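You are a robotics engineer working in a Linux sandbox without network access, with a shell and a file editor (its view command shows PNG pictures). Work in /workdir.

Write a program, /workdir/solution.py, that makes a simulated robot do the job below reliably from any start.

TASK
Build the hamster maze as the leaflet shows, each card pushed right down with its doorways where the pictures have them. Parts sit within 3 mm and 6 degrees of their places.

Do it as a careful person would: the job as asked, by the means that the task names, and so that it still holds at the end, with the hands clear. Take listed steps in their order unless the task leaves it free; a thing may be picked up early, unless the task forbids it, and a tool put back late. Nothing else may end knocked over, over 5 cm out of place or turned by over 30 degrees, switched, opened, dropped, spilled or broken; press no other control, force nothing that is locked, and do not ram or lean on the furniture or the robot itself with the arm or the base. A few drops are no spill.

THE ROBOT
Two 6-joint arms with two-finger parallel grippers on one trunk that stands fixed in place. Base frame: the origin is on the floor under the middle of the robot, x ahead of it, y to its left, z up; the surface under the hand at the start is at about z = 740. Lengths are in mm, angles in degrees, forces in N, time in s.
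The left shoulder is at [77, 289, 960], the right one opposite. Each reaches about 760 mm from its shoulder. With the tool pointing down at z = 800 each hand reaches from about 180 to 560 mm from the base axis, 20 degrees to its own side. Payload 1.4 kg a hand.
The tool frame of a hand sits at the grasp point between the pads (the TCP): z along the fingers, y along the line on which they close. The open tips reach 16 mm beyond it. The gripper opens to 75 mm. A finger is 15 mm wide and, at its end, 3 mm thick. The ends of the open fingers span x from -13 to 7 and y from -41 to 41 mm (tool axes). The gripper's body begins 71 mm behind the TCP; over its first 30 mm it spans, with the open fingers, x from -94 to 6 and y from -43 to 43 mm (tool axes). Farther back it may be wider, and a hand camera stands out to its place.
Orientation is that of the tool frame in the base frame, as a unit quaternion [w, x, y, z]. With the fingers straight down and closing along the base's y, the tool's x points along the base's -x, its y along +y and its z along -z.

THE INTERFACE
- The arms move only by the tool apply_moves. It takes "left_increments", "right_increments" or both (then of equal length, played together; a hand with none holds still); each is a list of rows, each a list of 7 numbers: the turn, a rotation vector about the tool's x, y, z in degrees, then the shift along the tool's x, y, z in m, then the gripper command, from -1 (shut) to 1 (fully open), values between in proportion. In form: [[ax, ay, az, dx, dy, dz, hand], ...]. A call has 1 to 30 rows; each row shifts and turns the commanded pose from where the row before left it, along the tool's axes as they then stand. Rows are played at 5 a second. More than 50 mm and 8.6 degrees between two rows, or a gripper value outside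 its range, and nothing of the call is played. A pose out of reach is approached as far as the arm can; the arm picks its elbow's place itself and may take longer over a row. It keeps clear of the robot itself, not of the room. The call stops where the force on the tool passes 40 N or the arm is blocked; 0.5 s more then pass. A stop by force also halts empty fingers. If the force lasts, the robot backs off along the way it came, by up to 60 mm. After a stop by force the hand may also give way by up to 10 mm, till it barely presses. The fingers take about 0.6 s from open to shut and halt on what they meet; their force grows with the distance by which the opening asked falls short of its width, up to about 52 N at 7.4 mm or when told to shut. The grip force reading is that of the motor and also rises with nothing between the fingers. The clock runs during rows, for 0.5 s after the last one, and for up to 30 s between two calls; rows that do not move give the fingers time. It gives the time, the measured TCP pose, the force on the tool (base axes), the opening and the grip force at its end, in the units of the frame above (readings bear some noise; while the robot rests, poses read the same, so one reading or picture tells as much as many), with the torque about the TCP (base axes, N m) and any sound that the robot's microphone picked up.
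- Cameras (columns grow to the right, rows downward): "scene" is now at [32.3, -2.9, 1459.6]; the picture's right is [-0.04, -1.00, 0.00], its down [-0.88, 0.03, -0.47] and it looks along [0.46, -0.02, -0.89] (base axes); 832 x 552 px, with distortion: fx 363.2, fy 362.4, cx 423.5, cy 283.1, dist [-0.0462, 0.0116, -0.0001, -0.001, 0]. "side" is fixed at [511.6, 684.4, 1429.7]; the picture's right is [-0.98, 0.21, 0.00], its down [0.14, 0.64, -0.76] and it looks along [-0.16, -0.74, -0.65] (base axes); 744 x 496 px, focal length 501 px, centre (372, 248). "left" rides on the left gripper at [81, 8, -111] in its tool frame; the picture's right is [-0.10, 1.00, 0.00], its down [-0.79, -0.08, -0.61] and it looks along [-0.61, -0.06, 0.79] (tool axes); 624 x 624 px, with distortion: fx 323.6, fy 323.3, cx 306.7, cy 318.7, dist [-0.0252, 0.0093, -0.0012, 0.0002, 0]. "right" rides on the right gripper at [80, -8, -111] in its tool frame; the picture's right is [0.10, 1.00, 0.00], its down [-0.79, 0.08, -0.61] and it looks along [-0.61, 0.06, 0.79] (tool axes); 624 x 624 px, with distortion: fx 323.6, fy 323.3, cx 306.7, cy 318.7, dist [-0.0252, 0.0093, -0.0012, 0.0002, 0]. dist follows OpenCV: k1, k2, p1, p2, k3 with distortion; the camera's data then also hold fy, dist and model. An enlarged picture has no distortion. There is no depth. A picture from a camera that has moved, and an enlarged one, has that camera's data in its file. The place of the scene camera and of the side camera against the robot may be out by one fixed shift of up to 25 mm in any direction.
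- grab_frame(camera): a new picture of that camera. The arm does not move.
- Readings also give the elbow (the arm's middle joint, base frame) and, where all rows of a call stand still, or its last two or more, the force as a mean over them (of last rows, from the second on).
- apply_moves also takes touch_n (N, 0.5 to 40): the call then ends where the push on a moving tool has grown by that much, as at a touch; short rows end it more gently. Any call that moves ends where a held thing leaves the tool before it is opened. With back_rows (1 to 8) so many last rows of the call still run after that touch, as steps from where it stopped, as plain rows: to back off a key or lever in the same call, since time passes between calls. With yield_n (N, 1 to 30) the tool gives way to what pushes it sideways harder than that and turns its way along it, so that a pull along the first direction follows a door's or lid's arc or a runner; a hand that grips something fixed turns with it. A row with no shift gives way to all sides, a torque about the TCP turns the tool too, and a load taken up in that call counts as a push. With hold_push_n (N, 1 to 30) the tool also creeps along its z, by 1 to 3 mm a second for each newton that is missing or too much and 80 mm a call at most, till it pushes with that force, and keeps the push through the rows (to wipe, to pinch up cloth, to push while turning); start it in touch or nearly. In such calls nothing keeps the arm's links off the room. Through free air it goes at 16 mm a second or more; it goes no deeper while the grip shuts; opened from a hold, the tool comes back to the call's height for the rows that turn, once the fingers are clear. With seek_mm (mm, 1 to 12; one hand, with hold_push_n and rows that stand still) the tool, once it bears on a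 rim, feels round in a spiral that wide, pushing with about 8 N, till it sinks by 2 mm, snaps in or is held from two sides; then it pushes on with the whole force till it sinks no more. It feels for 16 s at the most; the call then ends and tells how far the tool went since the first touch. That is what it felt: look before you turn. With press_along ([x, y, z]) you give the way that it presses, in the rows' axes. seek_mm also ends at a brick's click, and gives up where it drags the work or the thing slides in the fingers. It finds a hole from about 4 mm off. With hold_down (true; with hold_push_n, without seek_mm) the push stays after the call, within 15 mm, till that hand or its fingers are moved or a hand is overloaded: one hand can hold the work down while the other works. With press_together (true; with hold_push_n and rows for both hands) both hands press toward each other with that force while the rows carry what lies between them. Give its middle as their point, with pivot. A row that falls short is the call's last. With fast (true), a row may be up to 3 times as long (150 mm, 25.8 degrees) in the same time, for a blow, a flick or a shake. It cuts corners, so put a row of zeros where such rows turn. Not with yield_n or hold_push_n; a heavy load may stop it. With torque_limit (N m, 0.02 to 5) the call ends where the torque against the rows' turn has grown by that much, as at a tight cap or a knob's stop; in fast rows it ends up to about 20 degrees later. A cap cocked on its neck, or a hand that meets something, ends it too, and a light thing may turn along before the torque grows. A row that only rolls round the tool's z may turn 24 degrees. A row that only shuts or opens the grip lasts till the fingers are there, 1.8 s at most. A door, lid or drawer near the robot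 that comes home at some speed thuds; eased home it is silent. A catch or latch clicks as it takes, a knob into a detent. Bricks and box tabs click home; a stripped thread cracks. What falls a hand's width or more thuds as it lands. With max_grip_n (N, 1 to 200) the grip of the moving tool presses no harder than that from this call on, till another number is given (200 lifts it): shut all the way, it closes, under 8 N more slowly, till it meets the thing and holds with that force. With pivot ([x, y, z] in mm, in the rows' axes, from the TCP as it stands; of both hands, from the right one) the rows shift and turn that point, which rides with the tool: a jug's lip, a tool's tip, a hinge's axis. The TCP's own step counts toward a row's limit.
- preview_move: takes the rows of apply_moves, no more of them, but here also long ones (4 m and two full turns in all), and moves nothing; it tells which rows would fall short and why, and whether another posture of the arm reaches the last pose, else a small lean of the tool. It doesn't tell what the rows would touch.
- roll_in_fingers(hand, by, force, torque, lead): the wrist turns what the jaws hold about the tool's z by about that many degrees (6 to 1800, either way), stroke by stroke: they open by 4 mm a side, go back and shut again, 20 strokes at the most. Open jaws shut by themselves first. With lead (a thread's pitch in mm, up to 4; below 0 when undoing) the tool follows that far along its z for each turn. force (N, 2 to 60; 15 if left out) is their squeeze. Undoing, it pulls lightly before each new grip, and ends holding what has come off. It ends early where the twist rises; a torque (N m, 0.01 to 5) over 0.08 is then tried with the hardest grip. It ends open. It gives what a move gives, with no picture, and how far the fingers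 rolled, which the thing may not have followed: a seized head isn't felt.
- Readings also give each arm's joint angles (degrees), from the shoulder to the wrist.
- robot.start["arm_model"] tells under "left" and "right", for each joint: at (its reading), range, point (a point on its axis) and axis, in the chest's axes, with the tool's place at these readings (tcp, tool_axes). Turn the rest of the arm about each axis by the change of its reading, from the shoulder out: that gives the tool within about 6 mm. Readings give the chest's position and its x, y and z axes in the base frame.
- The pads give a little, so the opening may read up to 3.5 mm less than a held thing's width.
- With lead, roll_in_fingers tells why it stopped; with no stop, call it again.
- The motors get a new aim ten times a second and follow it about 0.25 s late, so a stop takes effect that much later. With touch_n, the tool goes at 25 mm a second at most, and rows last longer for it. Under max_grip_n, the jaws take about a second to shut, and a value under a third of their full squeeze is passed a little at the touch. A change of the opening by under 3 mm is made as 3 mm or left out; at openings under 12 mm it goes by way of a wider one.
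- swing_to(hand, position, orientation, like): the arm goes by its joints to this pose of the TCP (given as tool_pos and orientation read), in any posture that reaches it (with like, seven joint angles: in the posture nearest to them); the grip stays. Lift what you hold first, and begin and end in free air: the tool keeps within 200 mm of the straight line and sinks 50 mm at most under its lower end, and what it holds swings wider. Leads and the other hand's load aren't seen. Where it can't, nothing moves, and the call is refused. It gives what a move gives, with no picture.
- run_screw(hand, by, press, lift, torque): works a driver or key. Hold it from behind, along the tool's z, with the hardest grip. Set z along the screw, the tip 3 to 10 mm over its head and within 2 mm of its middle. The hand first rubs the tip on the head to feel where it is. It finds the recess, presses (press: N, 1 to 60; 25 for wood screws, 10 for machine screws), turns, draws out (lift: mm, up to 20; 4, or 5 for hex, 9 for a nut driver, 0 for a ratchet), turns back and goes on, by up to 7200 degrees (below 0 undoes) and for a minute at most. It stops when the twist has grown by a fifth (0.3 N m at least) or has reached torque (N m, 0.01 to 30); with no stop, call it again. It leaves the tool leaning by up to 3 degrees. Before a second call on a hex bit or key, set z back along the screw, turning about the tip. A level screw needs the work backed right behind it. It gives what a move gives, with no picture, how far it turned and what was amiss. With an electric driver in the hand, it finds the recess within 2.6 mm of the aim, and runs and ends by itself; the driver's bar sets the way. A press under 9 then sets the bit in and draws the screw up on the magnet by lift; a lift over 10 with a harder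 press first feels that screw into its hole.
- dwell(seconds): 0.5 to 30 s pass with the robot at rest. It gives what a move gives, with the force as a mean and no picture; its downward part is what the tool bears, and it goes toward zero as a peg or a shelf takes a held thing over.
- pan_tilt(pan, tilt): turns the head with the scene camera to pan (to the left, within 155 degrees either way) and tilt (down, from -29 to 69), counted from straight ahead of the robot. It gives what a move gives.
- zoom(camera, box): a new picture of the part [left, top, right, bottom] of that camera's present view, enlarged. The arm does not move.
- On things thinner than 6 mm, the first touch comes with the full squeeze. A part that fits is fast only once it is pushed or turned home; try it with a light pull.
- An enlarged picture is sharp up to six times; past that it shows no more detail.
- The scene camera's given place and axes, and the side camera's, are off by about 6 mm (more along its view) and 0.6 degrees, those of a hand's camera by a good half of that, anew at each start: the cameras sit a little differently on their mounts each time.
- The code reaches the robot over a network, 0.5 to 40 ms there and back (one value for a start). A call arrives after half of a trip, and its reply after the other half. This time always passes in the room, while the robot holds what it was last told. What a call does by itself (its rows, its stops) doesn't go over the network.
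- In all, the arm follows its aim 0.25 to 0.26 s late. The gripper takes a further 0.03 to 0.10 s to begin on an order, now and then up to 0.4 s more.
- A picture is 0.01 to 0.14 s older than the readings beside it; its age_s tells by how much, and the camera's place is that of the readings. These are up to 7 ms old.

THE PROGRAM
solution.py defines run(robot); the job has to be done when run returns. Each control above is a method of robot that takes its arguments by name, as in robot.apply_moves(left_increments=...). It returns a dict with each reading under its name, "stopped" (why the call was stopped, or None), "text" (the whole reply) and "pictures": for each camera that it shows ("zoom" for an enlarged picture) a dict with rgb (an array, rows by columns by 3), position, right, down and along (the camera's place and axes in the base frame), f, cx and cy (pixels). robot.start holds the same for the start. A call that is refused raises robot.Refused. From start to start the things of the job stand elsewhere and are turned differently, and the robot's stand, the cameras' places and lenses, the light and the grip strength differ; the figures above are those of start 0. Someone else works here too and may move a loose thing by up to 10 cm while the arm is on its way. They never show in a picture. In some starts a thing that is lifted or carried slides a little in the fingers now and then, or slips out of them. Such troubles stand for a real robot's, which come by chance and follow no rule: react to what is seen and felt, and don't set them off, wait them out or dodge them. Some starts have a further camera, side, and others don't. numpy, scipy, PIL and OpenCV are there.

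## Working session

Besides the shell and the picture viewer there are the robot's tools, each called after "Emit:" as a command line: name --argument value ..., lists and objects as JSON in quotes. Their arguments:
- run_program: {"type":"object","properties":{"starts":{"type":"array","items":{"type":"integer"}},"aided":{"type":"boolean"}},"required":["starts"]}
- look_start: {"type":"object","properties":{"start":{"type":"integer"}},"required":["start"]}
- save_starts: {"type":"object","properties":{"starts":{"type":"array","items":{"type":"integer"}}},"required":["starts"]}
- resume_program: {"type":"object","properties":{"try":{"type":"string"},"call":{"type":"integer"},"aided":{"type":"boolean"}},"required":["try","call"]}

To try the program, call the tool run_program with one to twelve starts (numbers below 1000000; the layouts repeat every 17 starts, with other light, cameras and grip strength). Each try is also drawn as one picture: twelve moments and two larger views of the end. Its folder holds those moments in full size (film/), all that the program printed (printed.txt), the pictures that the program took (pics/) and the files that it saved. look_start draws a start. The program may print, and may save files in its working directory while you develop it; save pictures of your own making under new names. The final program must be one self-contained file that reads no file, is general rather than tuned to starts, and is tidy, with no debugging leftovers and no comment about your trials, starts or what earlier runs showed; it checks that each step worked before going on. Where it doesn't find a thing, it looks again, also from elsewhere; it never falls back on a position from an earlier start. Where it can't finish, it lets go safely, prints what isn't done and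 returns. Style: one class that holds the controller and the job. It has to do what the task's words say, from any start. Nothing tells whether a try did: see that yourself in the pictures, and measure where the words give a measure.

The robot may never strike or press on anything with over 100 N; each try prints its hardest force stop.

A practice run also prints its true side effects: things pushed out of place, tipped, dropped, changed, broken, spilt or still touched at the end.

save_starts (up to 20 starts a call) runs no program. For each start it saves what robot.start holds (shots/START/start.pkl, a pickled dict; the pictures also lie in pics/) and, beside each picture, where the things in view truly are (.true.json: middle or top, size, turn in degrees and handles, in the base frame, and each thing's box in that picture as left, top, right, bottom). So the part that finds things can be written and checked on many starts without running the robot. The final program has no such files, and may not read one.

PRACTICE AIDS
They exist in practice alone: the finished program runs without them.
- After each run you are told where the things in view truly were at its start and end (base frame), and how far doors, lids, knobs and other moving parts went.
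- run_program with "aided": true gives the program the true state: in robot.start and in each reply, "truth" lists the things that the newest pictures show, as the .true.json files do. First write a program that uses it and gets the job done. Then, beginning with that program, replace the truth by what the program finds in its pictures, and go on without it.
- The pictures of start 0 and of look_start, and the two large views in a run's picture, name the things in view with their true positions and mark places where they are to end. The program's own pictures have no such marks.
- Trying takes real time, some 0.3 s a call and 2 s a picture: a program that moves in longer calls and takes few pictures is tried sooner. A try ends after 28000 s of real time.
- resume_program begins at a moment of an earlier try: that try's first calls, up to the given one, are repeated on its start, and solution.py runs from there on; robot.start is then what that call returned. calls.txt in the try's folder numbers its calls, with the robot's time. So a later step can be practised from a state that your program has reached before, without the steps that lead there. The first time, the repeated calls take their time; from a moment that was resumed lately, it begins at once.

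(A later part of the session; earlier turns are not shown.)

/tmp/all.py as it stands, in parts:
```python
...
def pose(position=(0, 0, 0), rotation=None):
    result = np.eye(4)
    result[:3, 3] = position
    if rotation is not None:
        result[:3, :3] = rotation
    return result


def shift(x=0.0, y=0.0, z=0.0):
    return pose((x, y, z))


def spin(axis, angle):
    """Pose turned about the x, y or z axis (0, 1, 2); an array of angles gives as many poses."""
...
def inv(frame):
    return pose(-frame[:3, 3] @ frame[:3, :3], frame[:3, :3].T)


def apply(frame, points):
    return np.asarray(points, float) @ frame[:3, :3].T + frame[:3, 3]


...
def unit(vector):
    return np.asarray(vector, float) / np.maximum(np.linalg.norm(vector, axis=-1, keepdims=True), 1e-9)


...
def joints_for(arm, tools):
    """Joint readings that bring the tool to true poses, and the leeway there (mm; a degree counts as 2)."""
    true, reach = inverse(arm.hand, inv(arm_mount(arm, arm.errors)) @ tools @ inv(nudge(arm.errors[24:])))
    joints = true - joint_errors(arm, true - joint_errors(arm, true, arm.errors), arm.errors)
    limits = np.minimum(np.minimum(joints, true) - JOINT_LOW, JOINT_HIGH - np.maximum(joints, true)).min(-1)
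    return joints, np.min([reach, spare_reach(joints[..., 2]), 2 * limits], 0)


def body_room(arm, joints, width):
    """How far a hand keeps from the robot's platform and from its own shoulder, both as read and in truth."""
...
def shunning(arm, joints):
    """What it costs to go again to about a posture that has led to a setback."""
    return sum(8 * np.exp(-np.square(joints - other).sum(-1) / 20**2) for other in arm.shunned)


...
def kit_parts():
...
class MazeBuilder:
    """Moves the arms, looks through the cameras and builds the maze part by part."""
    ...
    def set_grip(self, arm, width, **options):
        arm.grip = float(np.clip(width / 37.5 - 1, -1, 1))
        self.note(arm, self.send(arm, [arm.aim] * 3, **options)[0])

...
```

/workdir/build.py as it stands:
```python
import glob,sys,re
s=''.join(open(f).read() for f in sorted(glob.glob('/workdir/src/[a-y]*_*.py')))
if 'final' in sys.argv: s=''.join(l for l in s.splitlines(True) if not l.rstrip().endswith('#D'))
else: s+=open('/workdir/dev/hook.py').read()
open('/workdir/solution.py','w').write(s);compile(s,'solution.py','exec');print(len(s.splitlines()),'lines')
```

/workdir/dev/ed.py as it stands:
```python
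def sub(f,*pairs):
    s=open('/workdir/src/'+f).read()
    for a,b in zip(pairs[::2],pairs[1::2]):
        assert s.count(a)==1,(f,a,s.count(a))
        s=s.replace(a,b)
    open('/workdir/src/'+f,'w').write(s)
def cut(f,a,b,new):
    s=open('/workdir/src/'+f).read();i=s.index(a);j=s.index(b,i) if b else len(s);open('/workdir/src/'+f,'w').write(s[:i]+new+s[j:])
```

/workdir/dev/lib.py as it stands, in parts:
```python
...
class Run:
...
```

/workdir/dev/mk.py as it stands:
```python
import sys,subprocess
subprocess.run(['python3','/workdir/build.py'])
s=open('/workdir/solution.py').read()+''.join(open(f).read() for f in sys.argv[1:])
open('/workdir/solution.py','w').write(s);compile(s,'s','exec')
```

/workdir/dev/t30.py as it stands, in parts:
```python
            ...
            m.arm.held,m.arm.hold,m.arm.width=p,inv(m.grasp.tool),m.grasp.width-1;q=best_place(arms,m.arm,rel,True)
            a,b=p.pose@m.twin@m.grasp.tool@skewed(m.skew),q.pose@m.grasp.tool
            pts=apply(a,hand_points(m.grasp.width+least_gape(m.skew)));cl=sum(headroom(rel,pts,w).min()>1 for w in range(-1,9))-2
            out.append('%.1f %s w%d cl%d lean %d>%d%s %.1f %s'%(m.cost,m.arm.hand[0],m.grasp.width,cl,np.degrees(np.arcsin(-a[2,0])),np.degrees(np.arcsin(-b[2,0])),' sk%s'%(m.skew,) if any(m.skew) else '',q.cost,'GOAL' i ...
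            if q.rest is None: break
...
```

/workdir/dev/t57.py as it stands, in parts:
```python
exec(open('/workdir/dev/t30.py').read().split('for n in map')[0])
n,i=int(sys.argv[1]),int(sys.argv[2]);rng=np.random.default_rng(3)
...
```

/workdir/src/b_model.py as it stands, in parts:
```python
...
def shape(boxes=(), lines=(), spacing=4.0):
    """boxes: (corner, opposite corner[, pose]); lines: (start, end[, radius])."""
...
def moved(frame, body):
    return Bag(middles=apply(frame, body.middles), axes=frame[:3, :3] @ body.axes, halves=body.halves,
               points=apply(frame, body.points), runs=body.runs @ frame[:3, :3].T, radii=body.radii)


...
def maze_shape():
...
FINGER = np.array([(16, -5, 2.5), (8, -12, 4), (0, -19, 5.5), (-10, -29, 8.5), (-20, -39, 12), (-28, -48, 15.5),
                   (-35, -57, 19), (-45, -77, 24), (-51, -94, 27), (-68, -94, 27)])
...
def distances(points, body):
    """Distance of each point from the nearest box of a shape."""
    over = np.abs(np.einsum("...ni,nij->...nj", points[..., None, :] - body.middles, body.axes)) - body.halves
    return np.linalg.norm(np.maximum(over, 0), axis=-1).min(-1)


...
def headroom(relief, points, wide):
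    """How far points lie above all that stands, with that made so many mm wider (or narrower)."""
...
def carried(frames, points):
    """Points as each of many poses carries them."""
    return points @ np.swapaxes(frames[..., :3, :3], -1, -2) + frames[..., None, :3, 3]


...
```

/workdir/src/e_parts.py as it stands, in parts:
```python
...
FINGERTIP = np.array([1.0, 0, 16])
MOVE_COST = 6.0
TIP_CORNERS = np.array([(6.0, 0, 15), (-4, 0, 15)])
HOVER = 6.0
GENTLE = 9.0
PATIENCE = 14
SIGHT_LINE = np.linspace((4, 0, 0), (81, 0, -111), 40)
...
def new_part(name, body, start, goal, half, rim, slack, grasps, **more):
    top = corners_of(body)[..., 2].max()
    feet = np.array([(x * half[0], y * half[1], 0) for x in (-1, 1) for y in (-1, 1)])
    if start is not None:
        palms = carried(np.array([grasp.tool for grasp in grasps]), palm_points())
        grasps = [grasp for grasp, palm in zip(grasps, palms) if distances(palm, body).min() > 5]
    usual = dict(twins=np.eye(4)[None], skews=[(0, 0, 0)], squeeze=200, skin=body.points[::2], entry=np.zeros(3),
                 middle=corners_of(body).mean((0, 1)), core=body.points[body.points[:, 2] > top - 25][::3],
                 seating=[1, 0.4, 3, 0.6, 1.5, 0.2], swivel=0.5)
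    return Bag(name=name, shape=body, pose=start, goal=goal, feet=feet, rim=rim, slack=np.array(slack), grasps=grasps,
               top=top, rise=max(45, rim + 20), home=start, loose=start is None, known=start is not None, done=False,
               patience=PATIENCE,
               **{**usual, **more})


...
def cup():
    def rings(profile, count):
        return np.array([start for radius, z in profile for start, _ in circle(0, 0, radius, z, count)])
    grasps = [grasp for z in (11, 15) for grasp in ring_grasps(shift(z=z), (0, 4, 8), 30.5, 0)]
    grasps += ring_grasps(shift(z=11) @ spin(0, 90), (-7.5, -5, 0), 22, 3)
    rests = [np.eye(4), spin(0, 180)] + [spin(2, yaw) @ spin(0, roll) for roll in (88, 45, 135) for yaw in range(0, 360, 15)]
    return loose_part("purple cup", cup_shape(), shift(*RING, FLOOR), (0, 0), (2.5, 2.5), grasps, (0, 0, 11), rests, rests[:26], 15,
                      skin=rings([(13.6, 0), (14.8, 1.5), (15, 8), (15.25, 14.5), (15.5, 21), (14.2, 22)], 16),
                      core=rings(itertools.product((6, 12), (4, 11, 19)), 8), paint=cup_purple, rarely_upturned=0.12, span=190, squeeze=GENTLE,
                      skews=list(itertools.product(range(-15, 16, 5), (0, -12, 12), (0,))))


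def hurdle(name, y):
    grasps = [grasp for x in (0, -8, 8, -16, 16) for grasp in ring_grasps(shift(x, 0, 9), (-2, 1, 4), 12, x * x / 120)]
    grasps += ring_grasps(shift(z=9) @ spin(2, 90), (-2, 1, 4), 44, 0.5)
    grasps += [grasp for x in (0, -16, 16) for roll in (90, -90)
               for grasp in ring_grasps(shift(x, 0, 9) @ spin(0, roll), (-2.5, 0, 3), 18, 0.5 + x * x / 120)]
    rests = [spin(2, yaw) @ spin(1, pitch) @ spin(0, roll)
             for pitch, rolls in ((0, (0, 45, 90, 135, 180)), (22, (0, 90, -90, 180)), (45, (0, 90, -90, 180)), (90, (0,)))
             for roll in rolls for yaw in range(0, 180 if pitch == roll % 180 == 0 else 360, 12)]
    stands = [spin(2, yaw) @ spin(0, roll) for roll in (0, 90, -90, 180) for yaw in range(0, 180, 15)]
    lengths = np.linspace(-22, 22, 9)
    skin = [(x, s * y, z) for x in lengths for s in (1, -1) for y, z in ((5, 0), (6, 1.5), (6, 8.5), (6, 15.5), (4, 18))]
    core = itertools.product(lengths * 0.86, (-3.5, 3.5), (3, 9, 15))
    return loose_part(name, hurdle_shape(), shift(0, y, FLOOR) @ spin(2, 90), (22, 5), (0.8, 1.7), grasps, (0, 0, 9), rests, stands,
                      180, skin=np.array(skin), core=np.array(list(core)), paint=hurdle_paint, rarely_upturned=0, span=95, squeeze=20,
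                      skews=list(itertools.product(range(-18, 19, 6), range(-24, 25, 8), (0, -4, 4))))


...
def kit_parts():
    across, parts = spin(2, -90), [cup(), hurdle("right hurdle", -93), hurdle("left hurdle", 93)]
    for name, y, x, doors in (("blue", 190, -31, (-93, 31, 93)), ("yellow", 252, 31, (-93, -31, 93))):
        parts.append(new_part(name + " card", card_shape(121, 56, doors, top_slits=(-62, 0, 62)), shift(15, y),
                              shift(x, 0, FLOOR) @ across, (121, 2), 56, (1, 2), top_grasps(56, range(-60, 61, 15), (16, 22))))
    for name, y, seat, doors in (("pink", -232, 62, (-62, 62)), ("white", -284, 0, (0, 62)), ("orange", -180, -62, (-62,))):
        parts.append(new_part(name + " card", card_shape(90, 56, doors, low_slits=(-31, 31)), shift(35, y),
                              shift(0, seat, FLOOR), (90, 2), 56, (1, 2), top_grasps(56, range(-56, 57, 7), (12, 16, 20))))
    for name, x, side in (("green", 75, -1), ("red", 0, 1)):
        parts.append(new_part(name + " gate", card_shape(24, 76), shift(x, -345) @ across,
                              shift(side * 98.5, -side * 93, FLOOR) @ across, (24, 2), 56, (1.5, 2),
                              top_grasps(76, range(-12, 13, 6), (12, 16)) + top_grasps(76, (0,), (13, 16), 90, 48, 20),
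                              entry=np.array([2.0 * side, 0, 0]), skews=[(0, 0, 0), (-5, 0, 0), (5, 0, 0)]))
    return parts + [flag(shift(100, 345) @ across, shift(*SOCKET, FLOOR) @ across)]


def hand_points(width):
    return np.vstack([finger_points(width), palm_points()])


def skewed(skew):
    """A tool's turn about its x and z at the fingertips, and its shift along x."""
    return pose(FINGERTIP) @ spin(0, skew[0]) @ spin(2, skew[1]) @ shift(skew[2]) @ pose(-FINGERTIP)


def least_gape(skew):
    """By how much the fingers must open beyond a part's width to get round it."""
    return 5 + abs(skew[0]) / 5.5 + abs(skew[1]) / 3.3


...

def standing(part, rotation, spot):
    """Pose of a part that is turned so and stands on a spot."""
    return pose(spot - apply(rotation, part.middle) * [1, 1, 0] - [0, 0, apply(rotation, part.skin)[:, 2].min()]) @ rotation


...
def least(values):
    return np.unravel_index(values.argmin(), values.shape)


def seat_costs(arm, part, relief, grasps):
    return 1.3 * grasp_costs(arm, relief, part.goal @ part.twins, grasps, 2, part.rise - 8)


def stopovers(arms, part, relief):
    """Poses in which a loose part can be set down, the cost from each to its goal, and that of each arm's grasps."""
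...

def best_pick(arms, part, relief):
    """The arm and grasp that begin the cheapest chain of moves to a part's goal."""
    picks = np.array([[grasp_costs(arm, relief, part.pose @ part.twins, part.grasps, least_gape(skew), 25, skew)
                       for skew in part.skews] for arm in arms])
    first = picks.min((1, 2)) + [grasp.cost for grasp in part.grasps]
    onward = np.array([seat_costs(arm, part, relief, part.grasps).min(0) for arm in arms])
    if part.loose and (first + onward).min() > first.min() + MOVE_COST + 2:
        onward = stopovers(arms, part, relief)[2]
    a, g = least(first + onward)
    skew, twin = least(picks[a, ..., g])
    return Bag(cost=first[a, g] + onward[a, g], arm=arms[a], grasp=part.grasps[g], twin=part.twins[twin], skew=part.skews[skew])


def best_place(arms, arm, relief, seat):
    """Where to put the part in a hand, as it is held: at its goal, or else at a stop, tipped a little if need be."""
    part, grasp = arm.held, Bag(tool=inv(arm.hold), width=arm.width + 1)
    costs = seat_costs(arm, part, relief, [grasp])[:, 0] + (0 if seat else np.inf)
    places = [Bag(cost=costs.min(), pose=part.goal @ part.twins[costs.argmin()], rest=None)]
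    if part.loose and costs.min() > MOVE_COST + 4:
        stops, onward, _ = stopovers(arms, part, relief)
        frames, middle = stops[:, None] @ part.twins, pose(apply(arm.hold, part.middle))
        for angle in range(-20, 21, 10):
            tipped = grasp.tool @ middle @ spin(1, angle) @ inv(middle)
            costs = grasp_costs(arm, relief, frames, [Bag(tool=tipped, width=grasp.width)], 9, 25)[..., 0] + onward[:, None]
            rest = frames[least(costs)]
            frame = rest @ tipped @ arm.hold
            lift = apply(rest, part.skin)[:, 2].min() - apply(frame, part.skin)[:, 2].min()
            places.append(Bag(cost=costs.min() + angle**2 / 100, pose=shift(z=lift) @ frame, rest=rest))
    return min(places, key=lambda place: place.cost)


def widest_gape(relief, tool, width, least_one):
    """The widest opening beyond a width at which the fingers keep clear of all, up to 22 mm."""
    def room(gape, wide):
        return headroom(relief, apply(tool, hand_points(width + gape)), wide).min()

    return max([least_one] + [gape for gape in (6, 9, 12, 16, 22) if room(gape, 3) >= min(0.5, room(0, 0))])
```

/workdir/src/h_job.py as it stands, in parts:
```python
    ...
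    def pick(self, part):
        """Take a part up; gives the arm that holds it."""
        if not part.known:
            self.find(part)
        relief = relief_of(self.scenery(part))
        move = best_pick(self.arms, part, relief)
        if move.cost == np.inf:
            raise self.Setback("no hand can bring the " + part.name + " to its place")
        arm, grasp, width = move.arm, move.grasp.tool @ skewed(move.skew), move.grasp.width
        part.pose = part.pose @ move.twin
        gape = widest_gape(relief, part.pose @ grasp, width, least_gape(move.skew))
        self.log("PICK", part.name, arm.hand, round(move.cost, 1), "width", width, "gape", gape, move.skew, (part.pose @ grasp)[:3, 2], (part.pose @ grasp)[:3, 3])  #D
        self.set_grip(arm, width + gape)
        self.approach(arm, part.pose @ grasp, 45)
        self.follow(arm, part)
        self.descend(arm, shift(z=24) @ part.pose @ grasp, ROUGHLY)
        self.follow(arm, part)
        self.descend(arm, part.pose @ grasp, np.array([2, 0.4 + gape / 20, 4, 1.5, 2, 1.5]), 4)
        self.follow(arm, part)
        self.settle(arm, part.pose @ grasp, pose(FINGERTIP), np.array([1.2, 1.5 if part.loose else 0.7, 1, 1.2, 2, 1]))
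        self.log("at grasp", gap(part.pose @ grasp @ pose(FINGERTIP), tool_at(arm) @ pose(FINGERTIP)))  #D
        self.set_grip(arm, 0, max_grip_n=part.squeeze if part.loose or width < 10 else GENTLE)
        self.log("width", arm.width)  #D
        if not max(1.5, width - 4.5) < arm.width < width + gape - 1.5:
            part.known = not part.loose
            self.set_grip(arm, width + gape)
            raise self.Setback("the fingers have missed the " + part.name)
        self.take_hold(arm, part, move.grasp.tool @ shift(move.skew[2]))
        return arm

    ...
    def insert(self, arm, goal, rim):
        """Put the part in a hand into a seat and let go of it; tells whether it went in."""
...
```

```bash
cd /workdir; cat > /tmp/e.py <<'E'
exec(open('dev/ed.py').read())
cut('e_parts.py','def skewed(skew):','def standing(part','''def tool_costs(arm, relief, tools, openings, rise):
    """Cost of a hand at each tool pose, with the fingers so wide and room to rise; inf if it can't be there."""
    openings = np.broadcast_to(openings, tools.shape[:-2])
    costs = np.full(openings.shape, np.inf)
    live = (tools[..., 2, 2] < -0.3) & (np.abs(tools[..., 2, 1]) < 0.36)
    joints = np.zeros((2, *openings.shape, 6))
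    joints[:, live], leeway = joints_for(arm, np.array([tools[live], shift(z=rise) @ tools[live]]))
    costs[live] = np.where(leeway.min(0) > 7, 40 / leeway.min(0).clip(7) + shunning(arm, joints[0, live]), np.inf)
    costs[live] += 5 * (1 + tools[live][:, 2, 2])
    live = np.isfinite(costs)
    costs[live] += 2.5 * (headroom(relief, carried(tools[live], SIGHT_LINE), 1).min(-1) < 0)
    costs[live] += 6 * np.maximum(0, 0.5 - tools[live][:, 2, :3] @ unit(SIGHT_LINE[-1]))
    for opening in np.unique(openings[live]):
        places, skin = np.argwhere(live & (openings == opening)), hand_points(opening)
        for k in range(0, len(places), 2000):
            chosen = places[k:k + 2000]
            room = body_room(arm, joints[(slice(2), *chosen.T)], opening).min(0)
            costs[tuple(chosen.T)] += np.where(room > 3, np.maximum(0, 20 - room) / 5, np.inf)
            chosen = chosen[room > 3]
            points = carried(tools[tuple(chosen.T)], skin)
            for wide, high, cost in ((8, 2.5, 0.5), (5, 2, 1.2), (3, 1.5, 3), (2, 1.2, 5), (1, 1, 8), (0, 0.5, 12)):
                close = headroom(relief, points, wide).min(-1) < high
                chosen, points = chosen[close], points[close]
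                costs[tuple(chosen.T)] += cost
            room = np.where(skin[:, 2] > -40, headroom(relief, points, -1), headroom(relief, points, 0))
            costs[tuple(chosen[room.min(-1) < 0].T)] = np.inf
    return costs


def grasp_costs(arm, relief, frames, grasps, gape, rise):
    """Cost of each grasp on a part at each pose, with the fingers so much wider than the part."""
    tools = np.asarray(frames)[..., None, :, :] @ np.array([grasp.tool for grasp in grasps])
    return tool_costs(arm, relief, tools, np.array([grasp.width for grasp in grasps]) + gape, rise)


def skewed(part, tools, widths, skews):
    """Grasps that are shifted along their x and z and turned about their three axes at the fingertips.

    Gives the tools, centred on what then lies between the fingers, the span of that, and the cost of a poor grip.
    """
    moves = spin(0, skews[:, 2]) @ spin(1, skews[:, 3]) @ spin(2, skews[:, 4])
    moves[:, :3, 3] = FINGERTIP - moves[:, :3, :3] @ FINGERTIP + np.insert(skews[:, :2], 1, 0, axis=1)
    faces = carried(np.linalg.inv(tools), part.skin)[..., 1] / (widths[:, None] / 2 - 1)
    tools = tools @ moves
    x, y, z = np.moveaxis(carried(np.linalg.inv(tools), part.skin), -1, 0)
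    depth = np.min([16 - z, 7 - x, x - np.interp(z, FINGER[::-1, 0], FINGER[::-1, 1])], 0)
    bite = np.min([np.where(side * faces > 1, depth, 0).max(1) for side in (1, -1)], 0)
    low, high = np.where(depth > -1.5, y, 0).min(1), np.where(depth > -1.5, y, 0).max(1)
    tools[:, :3, 3] += tools[:, :3, 1] * (low + high)[:, None] / 2
    costs = 4 * np.maximum(0, 4.5 - bite)**2 + np.abs(skews[:, 2]) * (0.1 + widths / 90) + np.abs(skews[:, 4]) / 5
    return tools, np.ceil(high - low), np.where((bite > 2) & (np.abs(skews) < 2.5 * SKEW).all(1), costs, np.inf)


''')
cut('e_parts.py','def best_pick(arms','def best_place(','''def tight_pick(arm, part, relief, onward):
    """The cheapest skewed grasp on a part in a tight spot: drawn at random, and narrowed round by round."""
    chance = np.random.default_rng(part.patience)
    tools = part.twins[:, None] @ np.array([grasp.tool for grasp in part.grasps])
    upward = (part.pose @ tools)[..., 2, :3]
    kinds = np.argwhere((upward[..., 2] < -0.3) & (np.abs(upward[..., 1]) < 0.36) & np.isfinite(onward))
    skews, best = np.zeros((len(kinds), 5)), Bag(cost=np.inf)
    for share, count in ((1, 40000), (0.5, 6000), (0.3, 4000), (0.2, 3000), (0.1, 3000)):
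        if len(kinds):
            drawn = chance.integers(len(kinds), size=count)
            kinds, skews = kinds[drawn], skews[drawn] + share * SKEW * chance.normal(size=(count, 5))
            widths = np.array([grasp.width for grasp in part.grasps])[kinds[:, 1]]
            chosen, spans, costs = skewed(part, tools[tuple(kinds.T)], widths, skews)
            live = np.isfinite(costs)
            costs[live] += onward[kinds[live, 1]] + tool_costs(arm, relief, part.pose @ chosen[live], spans[live] + 5, 25)
            order = np.argsort(costs)[:min(60, np.isfinite(costs).sum())]
            kinds, skews = kinds[order], skews[order]
            if len(order) and costs[order[0]] < best.cost:
                twin, grasp = part.twins[kinds[0, 0]], part.grasps[kinds[0, 1]]
                best = Bag(cost=costs[order[0]], arm=arm, twin=twin, grasp=grasp, tool=inv(twin) @ chosen[order[0]], span=spans[order[0]])
                best.skew = skews[0]  #D
    return best


def best_pick(arms, part, relief):
    """The arm and grasp that begin the cheapest chain of moves to a part's goal."""
    first = np.array([grasp_costs(arm, relief, part.pose @ part.twins, part.grasps, 5, 25) for arm in arms])
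    onward = np.array([seat_costs(arm, part, relief, part.grasps).min(0) for arm in arms])
    if part.loose and (first + onward[:, None]).min() > min(first.min(), TIGHT) + MOVE_COST + 2:
        onward = stopovers(arms, part, relief)[2]
    onward = onward + [grasp.cost for grasp in part.grasps]
    a, twin, g = least(first + onward[:, None])
    grasp = part.grasps[g]
    moves = [Bag(cost=first[a, twin, g] + onward[a, g], arm=arms[a], twin=part.twins[twin], grasp=grasp, tool=grasp.tool, span=grasp.width)]
    if part.loose and first[a, twin, g] > TIGHT:
        moves += [tight_pick(arm, part, relief, costs) for arm, costs in zip(arms, onward)]
    return min(moves, key=lambda move: move.cost)


''')
sub('e_parts.py',"skews=[(0, 0, 0)], ","",
"""span=190, squeeze=GENTLE,
                      skews=list(itertools.product(range(-15, 16, 5), (0, -12, 12), (0,))))""","span=190, squeeze=GENTLE)",
"""span=95, squeeze=20,
                      skews=list(itertools.product(range(-18, 19, 6), range(-24, 25, 8), (0, -4, 4))))""","span=95, squeeze=20)",
", skews=[(0, 0, 0), (-5, 0, 0), (5, 0, 0)]))","))",
"(-2.5, 0, 3), 18","(1, 3), 18",
"lengths = np.linspace(-22, 22, 9)\n    skin = [(x, s * y, z) for x in lengths for s","skin = [(x, s * y, z) for x in np.linspace(-22, 22, 15) for s",
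"itertools.product(lengths * 0.86,","itertools.product(np.linspace(-19, 19, 9),",
"MOVE_COST = 6.0\n","MOVE_COST = 6.0\nTIGHT = 7.0\nSKEW = np.array([3, 1.5, 8, 5, 11])\n")
sub('h_job.py',"""        arm, grasp, width = move.arm, move.grasp.tool @ skewed(move.skew), move.grasp.width
        part.pose = part.pose @ move.twin
        gape = widest_gape(relief, part.pose @ grasp, width, least_gape(move.skew))
""","""        arm, grasp, width = move.arm, move.tool, move.grasp.width
        part.pose = part.pose @ move.twin
        gape = widest_gape(relief, part.pose @ grasp, move.span, 5)
""",
'"gape", gape, move.skew,','"span", move.span, "gape", gape, getattr(move, "skew", ""),',
"""        self.set_grip(arm, width + gape)
        self.approach""","""        self.set_grip(arm, move.span + gape)
        self.approach""",
"< width + gape - 1.5:","< move.span + gape - 1.5:",
"""            self.set_grip(arm, width + gape)
            raise""","""            self.set_grip(arm, move.span + gape)
            raise""",
"move.grasp.tool @ shift(move.skew[2]))","move.grasp.tool)")
s=open('dev/t30.py').read()
s=s.replace("p.pose@m.twin@m.grasp.tool@skewed(m.skew)","p.pose@m.twin@m.tool").replace("m.grasp.width+least_gape(m.skew)","m.span+5").replace("' sk%s'%(m.skew,) if any(m.skew) else ''","' sk%s'%(np.round(m.skew,1),) if hasattr(m,'skew') else ''")
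open('dev/t30.py','w').write(s)
E
python3 /tmp/e.py; ONLY=u python3 dev/t30.py 8 9 3 16 0 > /tmp/o1 & ONLY=u python3 dev/t30.py 2 5 6 7 10 11 12 > /tmp/o2; wait; cat /tmp/o1 /tmp/o2
```

```text
Still running in the background as job /tmp/bash_jobs.1000/88dda7e6ddab (pid 8851).
```

```bash
cat /tmp/o1 /tmp/o2; top -bn1 | head -12
```

```text
8 purple (-156,243) t88 23.7 l w22 cl8 lean -18>0 sk[  4.1  -2.6  -0.6 -11.4  -0.1] 14.7 (-64,320) t88 | 8.3 l w30 cl8 lean -37>50 6.8 GOAL 52s
8 purple (-177,244) t88 25.4 l w22 cl8 lean -7>0 sk[ 6.5 -1.6  5.6 -7.4  0. ] 14.7 (-64,320) t88 | 8.3 l w30 cl8 lean -37>50 6.8 GOAL 45s
8 right  (18,346) t0 3.5 l w12 cl8 lean 20>20 1.6 GOAL 0s
8 left h (-176,86) t90 36.5 l w18 cl3 lean 17>10 sk[ -1.2  -0.7  -0.2  -9.4 -25. ] 22.0 (6,328) t90 | 15.6 l w44 cl8 lean 40>-39 10.4 (-70,330) t0 | 1.8 l w12 cl8 lean 0>0 0.6 GOAL 64s
9 purple (-28,414) t0 14.6 l w30 cl8 lean 20>20 13.8 (-42,10) t0 | 6.4 r w30 cl7 lean -19>-19 3.7 GOAL 30s
9 right  (-62,277) t0 16.5 l w44 cl8 lean -9>-9 13.8 (-42,10) t0 | 5.9 r w12 cl8 lean 10>10 1.9 GOAL 18s
9 left h (123,167) t0 48.0 l w12 cl-1 lean 30>30 sk[-1.1 -2.  -6.3 -0.  -6.4] 16.9 (-70,330) t0 | 9.3 l w12 cl8 lean 20>20 7.3 GOAL 19s
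3 purple (-49,408) t0 10.9 l w30 cl8 lean 0>0 10.5 (-42,10) t0 | 3.9 r w30 cl7 lean -29>-29 1.9 GOAL 35s
3 right  (-140,296) t0 4.9 l w12 cl8 lean 20>20 2.6 GOAL 0s
3 left h (-10,219) t0 21.8 l w12 cl1 lean 14>10 sk[  4.   -1.5  -6.1  -3.3 -17.1] 4.0 GOAL 20s
16 purple (-153,410) t0 9.9 l w30 cl8 lean 40>40 4.6 GOAL 0s
16 right  (-10,356) t0 3.7 l w12 cl8 lean 20>20 1.6 GOAL 0s
16 left h (48,157) t0 5.0 l w12 cl3 lean 3>0 sk[-2.8 -2.7  0.3 -3.1  6.6] 0.6 GOAL 7s
0 purple (144,53) t0 5.5 r w30 cl5 lean -29>-29 1.9 GOAL 1s
0 right  (155,135) t90 30.2 l w44 cl4 lean 10>10 23.9 (-70,321) t90 | 17.2 l w44 cl8 lean -39>30 13.5 (0,0) t0 | 2.0 r w12 cl8 lean 0>0 0.6 GOAL 52s
0 left h (-96,410) t0 2.5 l w12 cl6 lean 0>0 0.8 GOAL 0s
2 purple (8,385) t0 10.4 l w30 cl8 lean 40>40 5.3 GOAL 0s
2 right  (-151,232) t46 14.6 l w12 cl8 lean 16>-29 13.3 (-110,-200) t0 | 3.6 r w12 cl8 lean 10>10 1.1 GOAL 29s
2 left h (68,383) t0 12.2 l w44 cl8 lean 30>30 10.0 (-70,330) t0 | 2.3 l w12 cl8 lean 0>0 1.1 GOAL 26s
5 purple (88,410) t0 12.7 l w30 cl3 lean 40>40 4.9 GOAL 17s
5 right  (153,354) t90 34.5 l w44 cl3 lean 29>20 sk[-4.1  0.9  1.6  0.2 -0.3] 27.8 (2,8) t90 | 19.8 r w44 cl8 lean 30>-39 16.1 (-110,-300) t0 | 4.5 r w12 cl8 lean 10>10 2.0 GOAL 52s
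5 left h (-47,318) t0 2.2 l w12 cl8 lean 0>0 0.9 GOAL 0s
6 purple (-183,359) t88 15.8 l w30 cl8 lean 12>12 15.2 (-67,319) t88 | 8.6 l w30 cl8 lean -37>50 6.7 GOAL 35s
6 purple (-162,358) t88 15.3 l w30 cl8 lean 8>8 14.8 (-64,320) t88 | 8.3 l w30 cl8 lean -37>50 6.7 GOAL 31s
6 right  (-18,315) t0 4.1 l w12 cl8 lean 20>20 2.0 GOAL 0s
6 left h (19,381) t0 5.6 l w12 cl8 lean 20>20 3.6 GOAL 0s
7 purple (34,429) t88 15.3 l w30 cl8 lean -1>-1 14.8 (2,324) t88 | 8.3 l w30 cl8 lean -37>50 6.8 GOAL 35s
7 purple (33,408) t88 15.6 l w30 cl8 lean 2>2 15.0 (2,324) t88 | 8.3 l w30 cl8 lean -37>50 6.8 GOAL 32s
7 right  (-92,336) t0 4.7 l w12 cl8 lean 20>20 2.6 GOAL 0s
7 left h (-172,25) t90 29.7 r w18 cl3 lean -9>0 sk[-5.9 -2.3  1.8  9.1  0.3] 23.8 (7,4) t90 | 17.0 l w44 cl8 lean 30>-39 13.6 (-70,330) t0 | 2.0 l w12 cl8 lean 0>0 0.8 GOAL 61s
10 purple (-165,313) t0 16.9 l w30 cl5 lean -9>-9 11.3 (-42,10) t0 | 4.8 r w30 cl7 lean -29>-29 2.7 GOAL 35s
10 right  (118,417) t180 36.2 l w44 cl8 lean 29>-40 31.5 (-4,342) t90 | 19.8 l w44 cl8 lean 30>-39 15.2 (0,335) t0 | 3.6 l w12 cl8 lean 20>20 1.5 GOAL 41s
10 left h (-147,370) t0 1.9 l w12 cl8 lean 0>0 0.6 GOAL 0s
11 purple (-185,97) t88 17.8 r w30 cl8 lean -11>-11 15.2 (-107,-310) t88 | 8.6 r w30 cl8 lean -37>50 7.0 GOAL 26s
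11 purple (-164,96) t88 16.4 r w30 cl8 lean 8>8 15.0 (-110,-189) t88 | 8.5 r w30 cl8 lean -37>50 7.0 GOAL 30s
11 right  (-83,373) t0 10.3 l w12 cl8 lean 10>10 9.8 (-42,10) t0 | 2.4 r w12 cl8 lean 0>0 1.0 GOAL 20s
11 left h (-135,366) t0 3.9 l w12 cl8 lean 0>0 2.7 GOAL 0s
12 purple (-137,417) t88 15.4 l w30 cl8 lean -1>-1 15.0 (-60,324) t88 | 8.6 l w30 cl8 lean -37>50 6.9 GOAL 37s
12 purple (-136,396) t88 15.5 l w30 cl8 lean 2>2 15.1 (-64,320) t88 | 8.6 l w30 cl8 lean -37>50 6.9 GOAL 33s
12 right  (-148,289) t0 3.9 l w12 cl8 lean 20>20 1.5 GOAL 0s
top - 11:33:21 up  8:34,  0 users,  load average: 1.06, 1.31, 1.07
Tasks: 83 total, 2 running, 81 sleep, 0 d-sleep, 0 stopped, 0 zombie
%Cpu(s): 45.2 us,  7.1 sy,  0.0 ni, 47.6 id,  0.0 wa,  0.0 hi,  0.0 si,  0.0 st 
MiB Mem :   3984.7 total,   3172.6 free,    739.2 used,    309.9 buff/cache     
MiB Swap:      0.0 total,      0.0 free,      0.0 used.   3245.5 avail Mem 

  PID USER      PR  NI    VIRT    RES    SHR S  %CPU  %MEM     TIME+ COMMAND
 8856 agent     20   0  898296 445228  47420 R  98.8  10.9   9:28.05 python3.13
    1 root      10 -10   67928  14452   9984 S   0.0   0.4   2:00.57 process_a+
    2 root      20   0       0      0      0 S   0.0   0.0   0:00.00 kthreadd
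    3 root      20   0       0      0      0 S   0.0   0.0   0:00.00 pool_work+
    4 root       0 -20       0      0      0 I   0.0   0.0   0:00.00 kworker/R+
```

```bash
cd /workdir; cat /tmp/o2 | tail -1; cat > dev/hard.py <<'E'
MazeBuilder.STEPS=[0];MazeBuilder.MAXSET=4
_prep=MazeBuilder.prepare
def _p2(self):
    _prep(self)
    for p in self.parts[:3]:
        p.done='cup' in p.name or p.pose is not None and p.pose[1,3]>250
MazeBuilder.prepare=_p2
E
python3 dev/mk.py dev/hard.py
```

```text
12 left h (2,412) t90 26.2 l w44 cl3 lean -9>-9 22.5 (-61,330) t90 | 15.9 l w44 cl8 lean 40>-39 10.4 (-70,330) t0 | 1.8 l w12 cl8 lean 0>0 0.6 GOAL 40s
2019 lines
```

Emit:
run_program --starts '[93,43,110,60]' --aided true

```text
start 93: the program ran to its end; ended at 336 s after 150 calls; force stops 0; side effects: none; picture: runs/034_start93/film.png
truly, at the start (base frame, mm): striped hurdle middle [391.0, 406.0, 766.0], turned -110.0 degrees; striped hurdle middle [205.0, 143.0, 746.0], turned 64.0 degrees; purple treat cup middle [206.0, 304.0, 755.0], turned -91.0 degrees; blue maze card middle [388.0, 250.0, 785.0], turned 0.0 degrees; yellow maze card middle [388.0, 312.0, 785.0], turned 0.0 degrees; pink maze card middle [408.0, -172.0, 785.0], turned 0.0 degrees; white maze card middle [408.0, -224.0, 785.0], turned 0.0 degrees; orange maze card middle [408.0, -120.0, 785.0], turned 0.0 degrees; green start gate middle [448.0, -285.0, 795.0], turned -90.0 degrees; red goal gate middle [373.0, -285.0, 795.0], turned -90.0 degrees; black maze flag middle [473.0, 387.0, 814.0], turned -90.0 degrees; maze base middle [373.0, 60.0, 788.0], turned -90.0 degrees; hamster maze kit board middle [373.0, 60.0, 758.0], turned -90.0 degrees
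truly, at the end (base frame, mm): striped hurdle middle [391.0, 406.0, 766.0], turned -110.0 degrees; striped hurdle middle [373.0, -33.0, 772.0], turned 90.0 degrees; purple treat cup middle [206.0, 304.0, 755.0], turned -91.0 degrees; blue maze card middle [388.0, 250.0, 785.0], turned 0.0 degrees; yellow maze card middle [388.0, 312.0, 785.0], turned 0.0 degrees; pink maze card middle [408.0, -172.0, 785.0], turned 0.0 degrees; white maze card middle [408.0, -224.0, 785.0], turned 0.0 degrees; orange maze card middle [408.0, -120.0, 785.0], turned 0.0 degrees; green start gate middle [448.0, -285.0, 795.0], turned -90.0 degrees; red goal gate middle [373.0, -285.0, 795.0], turned -90.0 degrees; black maze flag middle [473.0, 387.0, 814.0], turned -90.0 degrees
Not in place: blue card, yellow card, pink card, white card, orange card, green gate, red gate, flag
real 432 cpu 112 {'apply_moves': 217, 'grab_frame': 33, 'pan_tilt': 2, 'dwell': 2, 'zoom': 19, 'swing_to': 19}

start 43: the program ran to its end; ended at 282 s after 128 calls; force stops 0; side effects: none; picture: runs/034_start43/film.png
truly, at the start (base frame, mm): striped hurdle middle [461.0, 237.0, 766.0], turned 175.0 degrees; striped hurdle middle [646.0, 127.0, 766.0], turned 180.0 degrees; purple treat cup middle [495.0, 374.0, 751.0], turned 180.0 degrees; blue maze card middle [538.0, 150.0, 785.0], turned 0.0 degrees; yellow maze card middle [538.0, 212.0, 785.0], turned 0.0 degrees; pink maze card middle [558.0, -272.0, 785.0], turned 0.0 degrees; white maze card middle [558.0, -324.0, 785.0], turned 0.0 degrees; orange maze card middle [558.0, -220.0, 785.0], turned 0.0 degrees; green start gate middle [598.0, -385.0, 795.0], turned -90.0 degrees; red goal gate middle [523.0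, -385.0, 795.0], turned -90.0 degrees; black maze flag middle [623.0, 287.0, 814.0], turned -90.0 degrees
truly, at the end (base frame, mm): striped hurdle middle [461.0, 237.0, 766.0], turned 175.0 degrees; striped hurdle middle [523.0, -133.0, 772.0], turned -91.0 degrees; purple treat cup middle [495.0, 374.0, 751.0], turned 180.0 degrees; blue maze card middle [538.0, 152.0, 785.0], turned 0.0 degrees; yellow maze card middle [538.0, 212.0, 785.0], turned 0.0 degrees; pink maze card middle [558.0, -272.0, 785.0], turned 0.0 degrees; white maze card middle [558.0, -324.0, 785.0], turned 0.0 degrees; orange maze card middle [558.0, -220.0, 785.0], turned 0.0 degrees; green start gate middle [598.0, -385.0, 795.0], turned -90.0 degrees; red goal gate middle [523.0, -385.0, 795.0], turned -90.0 degrees; black maze flag middle [623.0, 287.0, 814.0], turned -90.0 degrees
Not in place: blue card, yellow card, pink card, white card, orange card, green gate, red gate, flag
real 408 cpu 117 {'apply_moves': 173, 'grab_frame': 25, 'pan_tilt': 5, 'dwell': 3, 'zoom': 18, 'swing_to': 34}

start 110: the program ran to its end; ended at 292 s after 133 calls; force stops 0; side effects: none; picture: runs/034_start110/film.png
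truly, at the start (base frame, mm): striped hurdle middle [391.0, 406.0, 766.0], turned -110.0 degrees; striped hurdle middle [205.0, 143.0, 746.0], turned 64.0 degrees; purple treat cup middle [206.0, 304.0, 755.0], turned -91.0 degrees; blue maze card middle [388.0, 250.0, 785.0], turned 0.0 degrees; yellow maze card middle [388.0, 312.0, 785.0], turned 0.0 degrees; pink maze card middle [408.0, -172.0, 785.0], turned 0.0 degrees; white maze card middle [408.0, -224.0, 785.0], turned 0.0 degrees; orange maze card middle [408.0, -120.0, 785.0], turned 0.0 degrees; green start gate middle [448.0, -285.0, 795.0], turned -90.0 degrees; red goal gate middle [373.0, -285.0, 795.0], turned -90.0 degrees; black maze flag middle [473.0, 387.0, 814.0], turned -90.0 degrees; maze base middle [373.0, 60.0, 788.0], turned -90.0 degrees; hamster maze kit board middle [373.0, 60.0, 758.0], turned -90.0 degrees
truly, at the end (base frame, mm): striped hurdle middle [391.0, 406.0, 766.0], turned -110.0 degrees; striped hurdle middle [373.0, -33.0, 772.0], turned 90.0 degrees; purple treat cup middle [206.0, 304.0, 755.0], turned -91.0 degrees; blue maze card middle [388.0, 250.0, 785.0], turned 0.0 degrees; yellow maze card middle [388.0, 312.0, 785.0], turned 0.0 degrees; pink maze card middle [408.0, -172.0, 785.0], turned 0.0 degrees; white maze card middle [408.0, -224.0, 785.0], turned 0.0 degrees; orange maze card middle [408.0, -120.0, 785.0], turned 0.0 degrees; green start gate middle [448.0, -285.0, 795.0], turned -90.0 degrees; red goal gate middle [373.0, -285.0, 795.0], turned -90.0 degrees; black maze flag middle [473.0, 387.0, 814.0], turned -90.0 degrees
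Not in place: blue card, yellow card, pink card, white card, orange card, green gate, red gate, flag
real 397 cpu 107 {'apply_moves': 189, 'grab_frame': 31, 'pan_tilt': 3, 'dwell': 3, 'zoom': 18, 'swing_to': 15}

start 60: the program ran to its end; ended at 90 s after 30 calls; force stops 0; side effects: none; picture: runs/034_start60/film.png
truly, at the start (base frame, mm): striped hurdle middle [461.0, 237.0, 766.0], turned 175.0 degrees; striped hurdle middle [646.0, 127.0, 766.0], turned 180.0 degrees; purple treat cup middle [495.0, 374.0, 751.0], turned 180.0 degrees; blue maze card middle [538.0, 150.0, 785.0], turned 0.0 degrees; yellow maze card middle [538.0, 212.0, 785.0], turned 0.0 degrees; pink maze card middle [558.0, -272.0, 785.0], turned 0.0 degrees; white maze card middle [558.0, -324.0, 785.0], turned 0.0 degrees; orange maze card middle [558.0, -220.0, 785.0], turned 0.0 degrees; green start gate middle [598.0, -385.0, 795.0], turned -90.0 degrees; red goal gate middle [523.0, -385.0, 795.0], turned -90.0 degrees; black maze flag middle [623.0, 287.0, 814.0], turned -90.0 degrees
truly, at the end (base frame, mm): striped hurdle middle [461.0, 237.0, 766.0], turned 175.0 degrees; striped hurdle middle [646.0, 127.0, 766.0], turned 180.0 degrees; purple treat cup middle [495.0, 374.0, 751.0], turned 180.0 degrees; blue maze card middle [538.0, 150.0, 785.0], turned 0.0 degrees; yellow maze card middle [538.0, 212.0, 785.0], turned 0.0 degrees; pink maze card middle [558.0, -272.0, 785.0], turned 0.0 degrees; white maze card middle [558.0, -324.0, 785.0], turned 0.0 degrees; orange maze card middle [558.0, -220.0, 785.0], turned 0.0 degrees; green start gate middle [598.0, -385.0, 795.0], turned -90.0 degrees; red goal gate middle [523.0, -385.0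, 795.0], turned -90.0 degrees; black maze flag middle [623.0, 287.0, 814.0], turned -90.0 degrees; maze base middle [523.0, -40.0, 788.0], turned -90.0 degrees; hamster maze kit board middle [523.0, -40.0, 758.0], turned -90.0 degrees; hamster maze leaflet middle [814.0, -53.0, 873.0], turned -91.0 degrees
ABORT too many setbacks
real 172 cpu 83 {'apply_moves': 43, 'grab_frame': 10, 'pan_tilt': 1, 'dwell': 1, 'zoom': 4}
```

```bash
cd /workdir; for s in 93 110 43 60; do ./Q $s; ./L $s | grep "PICK\|width \|at grasp\|gripped\|TRUE" | head -9 | cut -c1-200; done
```

```text
28 right hurdle right 40.0 set
72 right hurdle right 18.9 set
104 right hurdle right 3.2 IN True 0.27
 28 PICK right hurdle right 40.0 width 18 span 20.0 gape 5 [6.47 -0.16 -8.8 -7.74 -11.05] [-0.15 0.03 -0.99] [-174.72 62.42 3.05]
 41 at grasp [-0.48 -0.09 -0.91 0.55 -0.15 0.08]
 42 width 17.4
 43 TRUE striped hurdle [-171. 84. -11.] yaw 76.0 tilt 87 foot -17.0
 44 gripped 0.83 94 [-0.13 0.25 0.08 -1.46 -3.12 2.72] [0.1 0.3 0.33 0.41 0.94 0.31] [0.42 -0.04 0.4 -3.43 -0.9 2.59]
 44 gripped 0.82 106 [-0.25 0.29 0.07 -0.41 -0.84 6.55] [0.07 0.29 0.32 0.36 0.57 0.21] [0.42 -0.87 0.39 -4.93 -0.83 1.77]
 44 gripped 0.64 76 [0.67 0.05 0.04 -1.02 -2.28 5.98] [0.15 0.32 0.34 0.5 1.04 0.4] [0.29 -3.11 0.58 -10.41 -0.59 -3.52]
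 46 TRUE held minus est [-0.17 -0.31 0.66] tilt 87 est 85.34
 48 TRUE held minus est [0.49 0.4 -0.11] tilt 91 est 89.49

   !!  28 SETBACK no hand can bring the right hurdle to its place

28 right hurdle right 57.1 set
60 right hurdle left 20.2 set
92 right hurdle left 3.8 IN True 0.38
 28 PICK right hurdle right 57.1 width 18 span 21.0 gape 5 [-5.43 0.81 -14.5 0.96 -9.64] [-0.16 0.25 -0.96] [-170.79 70.65 3.86]
 40 at grasp [1.15 -0.03 0.5 0.02 -0.39 -0.07]
 41 width 17.9
 42 TRUE striped hurdle [-170. 86. -11.] yaw 75.0 tilt 90 foot -17.0
 43 gripped 0.52 74 [0.49 1.53 0.17 -1.87 -3.12 0.04] [0.09 0.42 0.34 0.51 0.88 0.28] [1.91 -0.75 0.07 -3.42 -1.11 0.55]
 43 gripped 0.83 111 [1.19 1.68 -0.01 -2.19 -5.58 4.15] [0.07 0.37 0.29 0.33 0.6 0.23] [2.24 -2.75 0.18 -12.42 -1.23 0.34]
 43 gripped 0.6 76 [0.98 1.56 0.14 -1.52 -3.67 3.9] [0.14 0.43 0.34 0.43 0.82 0.61] [1.73 -5.32 0.76 -17.93 -0.66 -5.05]
 45 TRUE held minus est [-0.52 0.55 -0.83] tilt 89 est 89.52
 47 TRUE held minus est [0.5 0.87 -0.2] tilt 89 est 90.2

   !!  21 SETBACK no hand can bring the right hurdle to its place

   !!  21 SETBACK no hand can bring the right hurdle to its place

   !!  21 SETBACK no hand can bring the right hurdle to its place

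21 right hurdle left 53.2 set
73 right hurdle right 7.1 IN
   !!  118 SHORT right None ["right hand out of reach, approached as far as the arm can: row 1 (row 1: the arm can't take that pose from this posture; short
 True 0.71
 21 PICK right hurdle left 53.2 width 12 span 13.0 gape 5 [-0.37 -0.08 3.25 6.05 -1.57] [0.56 -0.06 -0.83] [134.01 167.45 20.07]
 34 TRUE striped hurdle [123. 165. 9.] yaw 175.0 tilt 0 foot 0.0
 34 TRUE blue maze card [15. 192. 28.] yaw 0.0 tilt 5 foot 0.0
 41 at grasp [-1.24 -5.18 -1.54 0.95 -0.27 -0.07]
 42 width 11.0
 43 TRUE striped hurdle [122. 161. 9.] yaw 174.0 tilt 5 foot 0.0
 44 gripped 0.87 111 [0.24 -0.17 0.1 -0.55 -0.19 0.17] [0.56 0.12 0.25 0.37 0.38 0.2] [0.15 -0.01 0.06 -0.35 0.26 0.42]
 44 gripped 0.87 111 [0.25 -0.16 0.09 -2.4 -0.04 -0.51] [0.56 0.12 0.25 0.36 0.39 0.19] [0.14 0. 0.06 -0.28 0.26 0.37]
 44 gripped 0.87 111 [0.24 -0.15 0.09 -4.26 0.1 -1.18] [0.55 0.12 0.25 0.36 0.39 0.18] [0.14 0.01 0.06 -0.21 0.26 0.33]

   !!  29 SETBACK no hand can bring the left hurdle to its place

   !!  30 SETBACK no hand can bring the left hurdle to its place

   !!  30 SETBACK no hand can bring the left hurdle to its place

   !!  30 SETBACK no hand can bring the left hurdle to its place
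```

```bash
cd /workdir; ./L 43 | sed -n '/PICK/,/width 11/p' | cut -c1-160 | head -30; cat > /tmp/d.py <<'E'
exec(open('/workdir/dev/lib.py').read())
R=Run('43');parts=kit_parts()
for k in R.K:
  if 24<=k['n']<=43:
    S=hand_points(k['width']);P=apply(k['tool'],S);card=moved(parts[3].home,parts[3].shape);d=distances(P,card);i=d.argmin()
    cam=S[:,0]>60;dm=distances(P,maze_shape())
    print(k['n'],apply(k['tool'],FINGERTIP),k['width'],'card',d.min().round(1),S[i],'cam',d[cam].min().round(1),P[cam][:,2].min().round(1),P[cam][:,1].min().round(1),P[cam][:,1].max().round(1),'maze',dm.min().round(1),k['mount'][:3,3])
E
python3 /tmp/d.py; python3 dev/v.py 43 33 39 43
```

```text
 21 PICK right hurdle left 53.2 width 12 span 13.0 gape 5 [-0.37 -0.08 3.25 6.05 -1.57] [0.56 -0.06 -0.83] [134.01 167.45 20.07]
 22 route 1 0.0 53
 24 look left 0.89 395 [2.78 -0.19 -1.35 0.01 0.05 0.18] [0.12 0.06 0.08 0.04]
 25 follow 0.87 145 0.85 [0.77 -0.02 0.]
 27 look left 0.86 323 [-0.15 -0.49 -0.39 0.06 -0.11 0.11] [0.2 0.06 0.1 0.04]
 28 follow 0.82 131 0.54 [-0.86 0.12 -0.04]
 34 look left 0.6 190 [-0.65 -1.75 -0.2 0.04 -0.23 0.15] [0.22 0.08 0.11 0.08]
 34 TRUE striped hurdle [123. 165. 9.] yaw 175.0 tilt 0 foot 0.0
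 34 TRUE blue maze card [15. 192. 28.] yaw 0.0 tilt 5 foot 0.0
 35 follow 0.83 104 0.26 [-0.08 -2.16 -4.17]
 41 at grasp [-1.24 -5.18 -1.54 0.95 -0.27 -0.07]
 42 width 11.0
 73 PICK right hurdle right 7.1 width 12 span 12 gape 22 [0.05 -0.17 -0.98] [-41.07 6.03 32.9]
 74 route 1 0.0 64
 76 route 1 0.0 84
 79 look right 0.8 851 [0.21 -0.29 0.33 -0.29 -0.13 -0.17] [0.06 0.06 0.08 0.02]
 80 follow 0.98 163 0.93 [0.13 0.03 -0.23]
 82 look right 0.84 716 [-0.08 -0.14 -0.01 0.04 -0.05 -0.15] [0.04 0.05 0.07 0.02]
 83 follow 0.98 162 0.89 [-0.08 -0.12 -0.04]
 86 look right 0.82 569 [0.22 -0.05 -0.34 -0.06 -0.04 -0.07] [0.03 0.05 0.06 0.02]
 87 follow 0.93 155 0.81 [-0.06 -0.23 0.05]
 90 at grasp [-0.31 -0.05 -0.4 -0.14 -0.07 0.08]
 91 width 11.0
24 [137.6  162.45  75.81] 18.4 card 22.0 [ 7.   10.45 16.  ] cam 62.6 118.4 146.7 192.9 maze 42.7 [  77.77    9.86 -108.13]
27 [142.64 161.44  33.74] 18.4 card 4.1 [  7.    20.32 -17.5 ] cam 20.0 75.4 147.0 193.4 maze 20.0 [  77.77    9.86 -108.13]
34 [146.02 160.43  13.33] 18.4 card 0.0 [  7.    26.45 -31.5 ] cam 0.1 52.0 144.3 190.8 maze 8.5 [  77.77    9.86 -108.13]
43 [139.98 158.78   8.29] 11.0 card 0.0 [  7.    25.75 -37.5 ] cam 0.1 51.3 154.5 202.8 maze 8.4 [  77.77    9.86 -108.13]
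```

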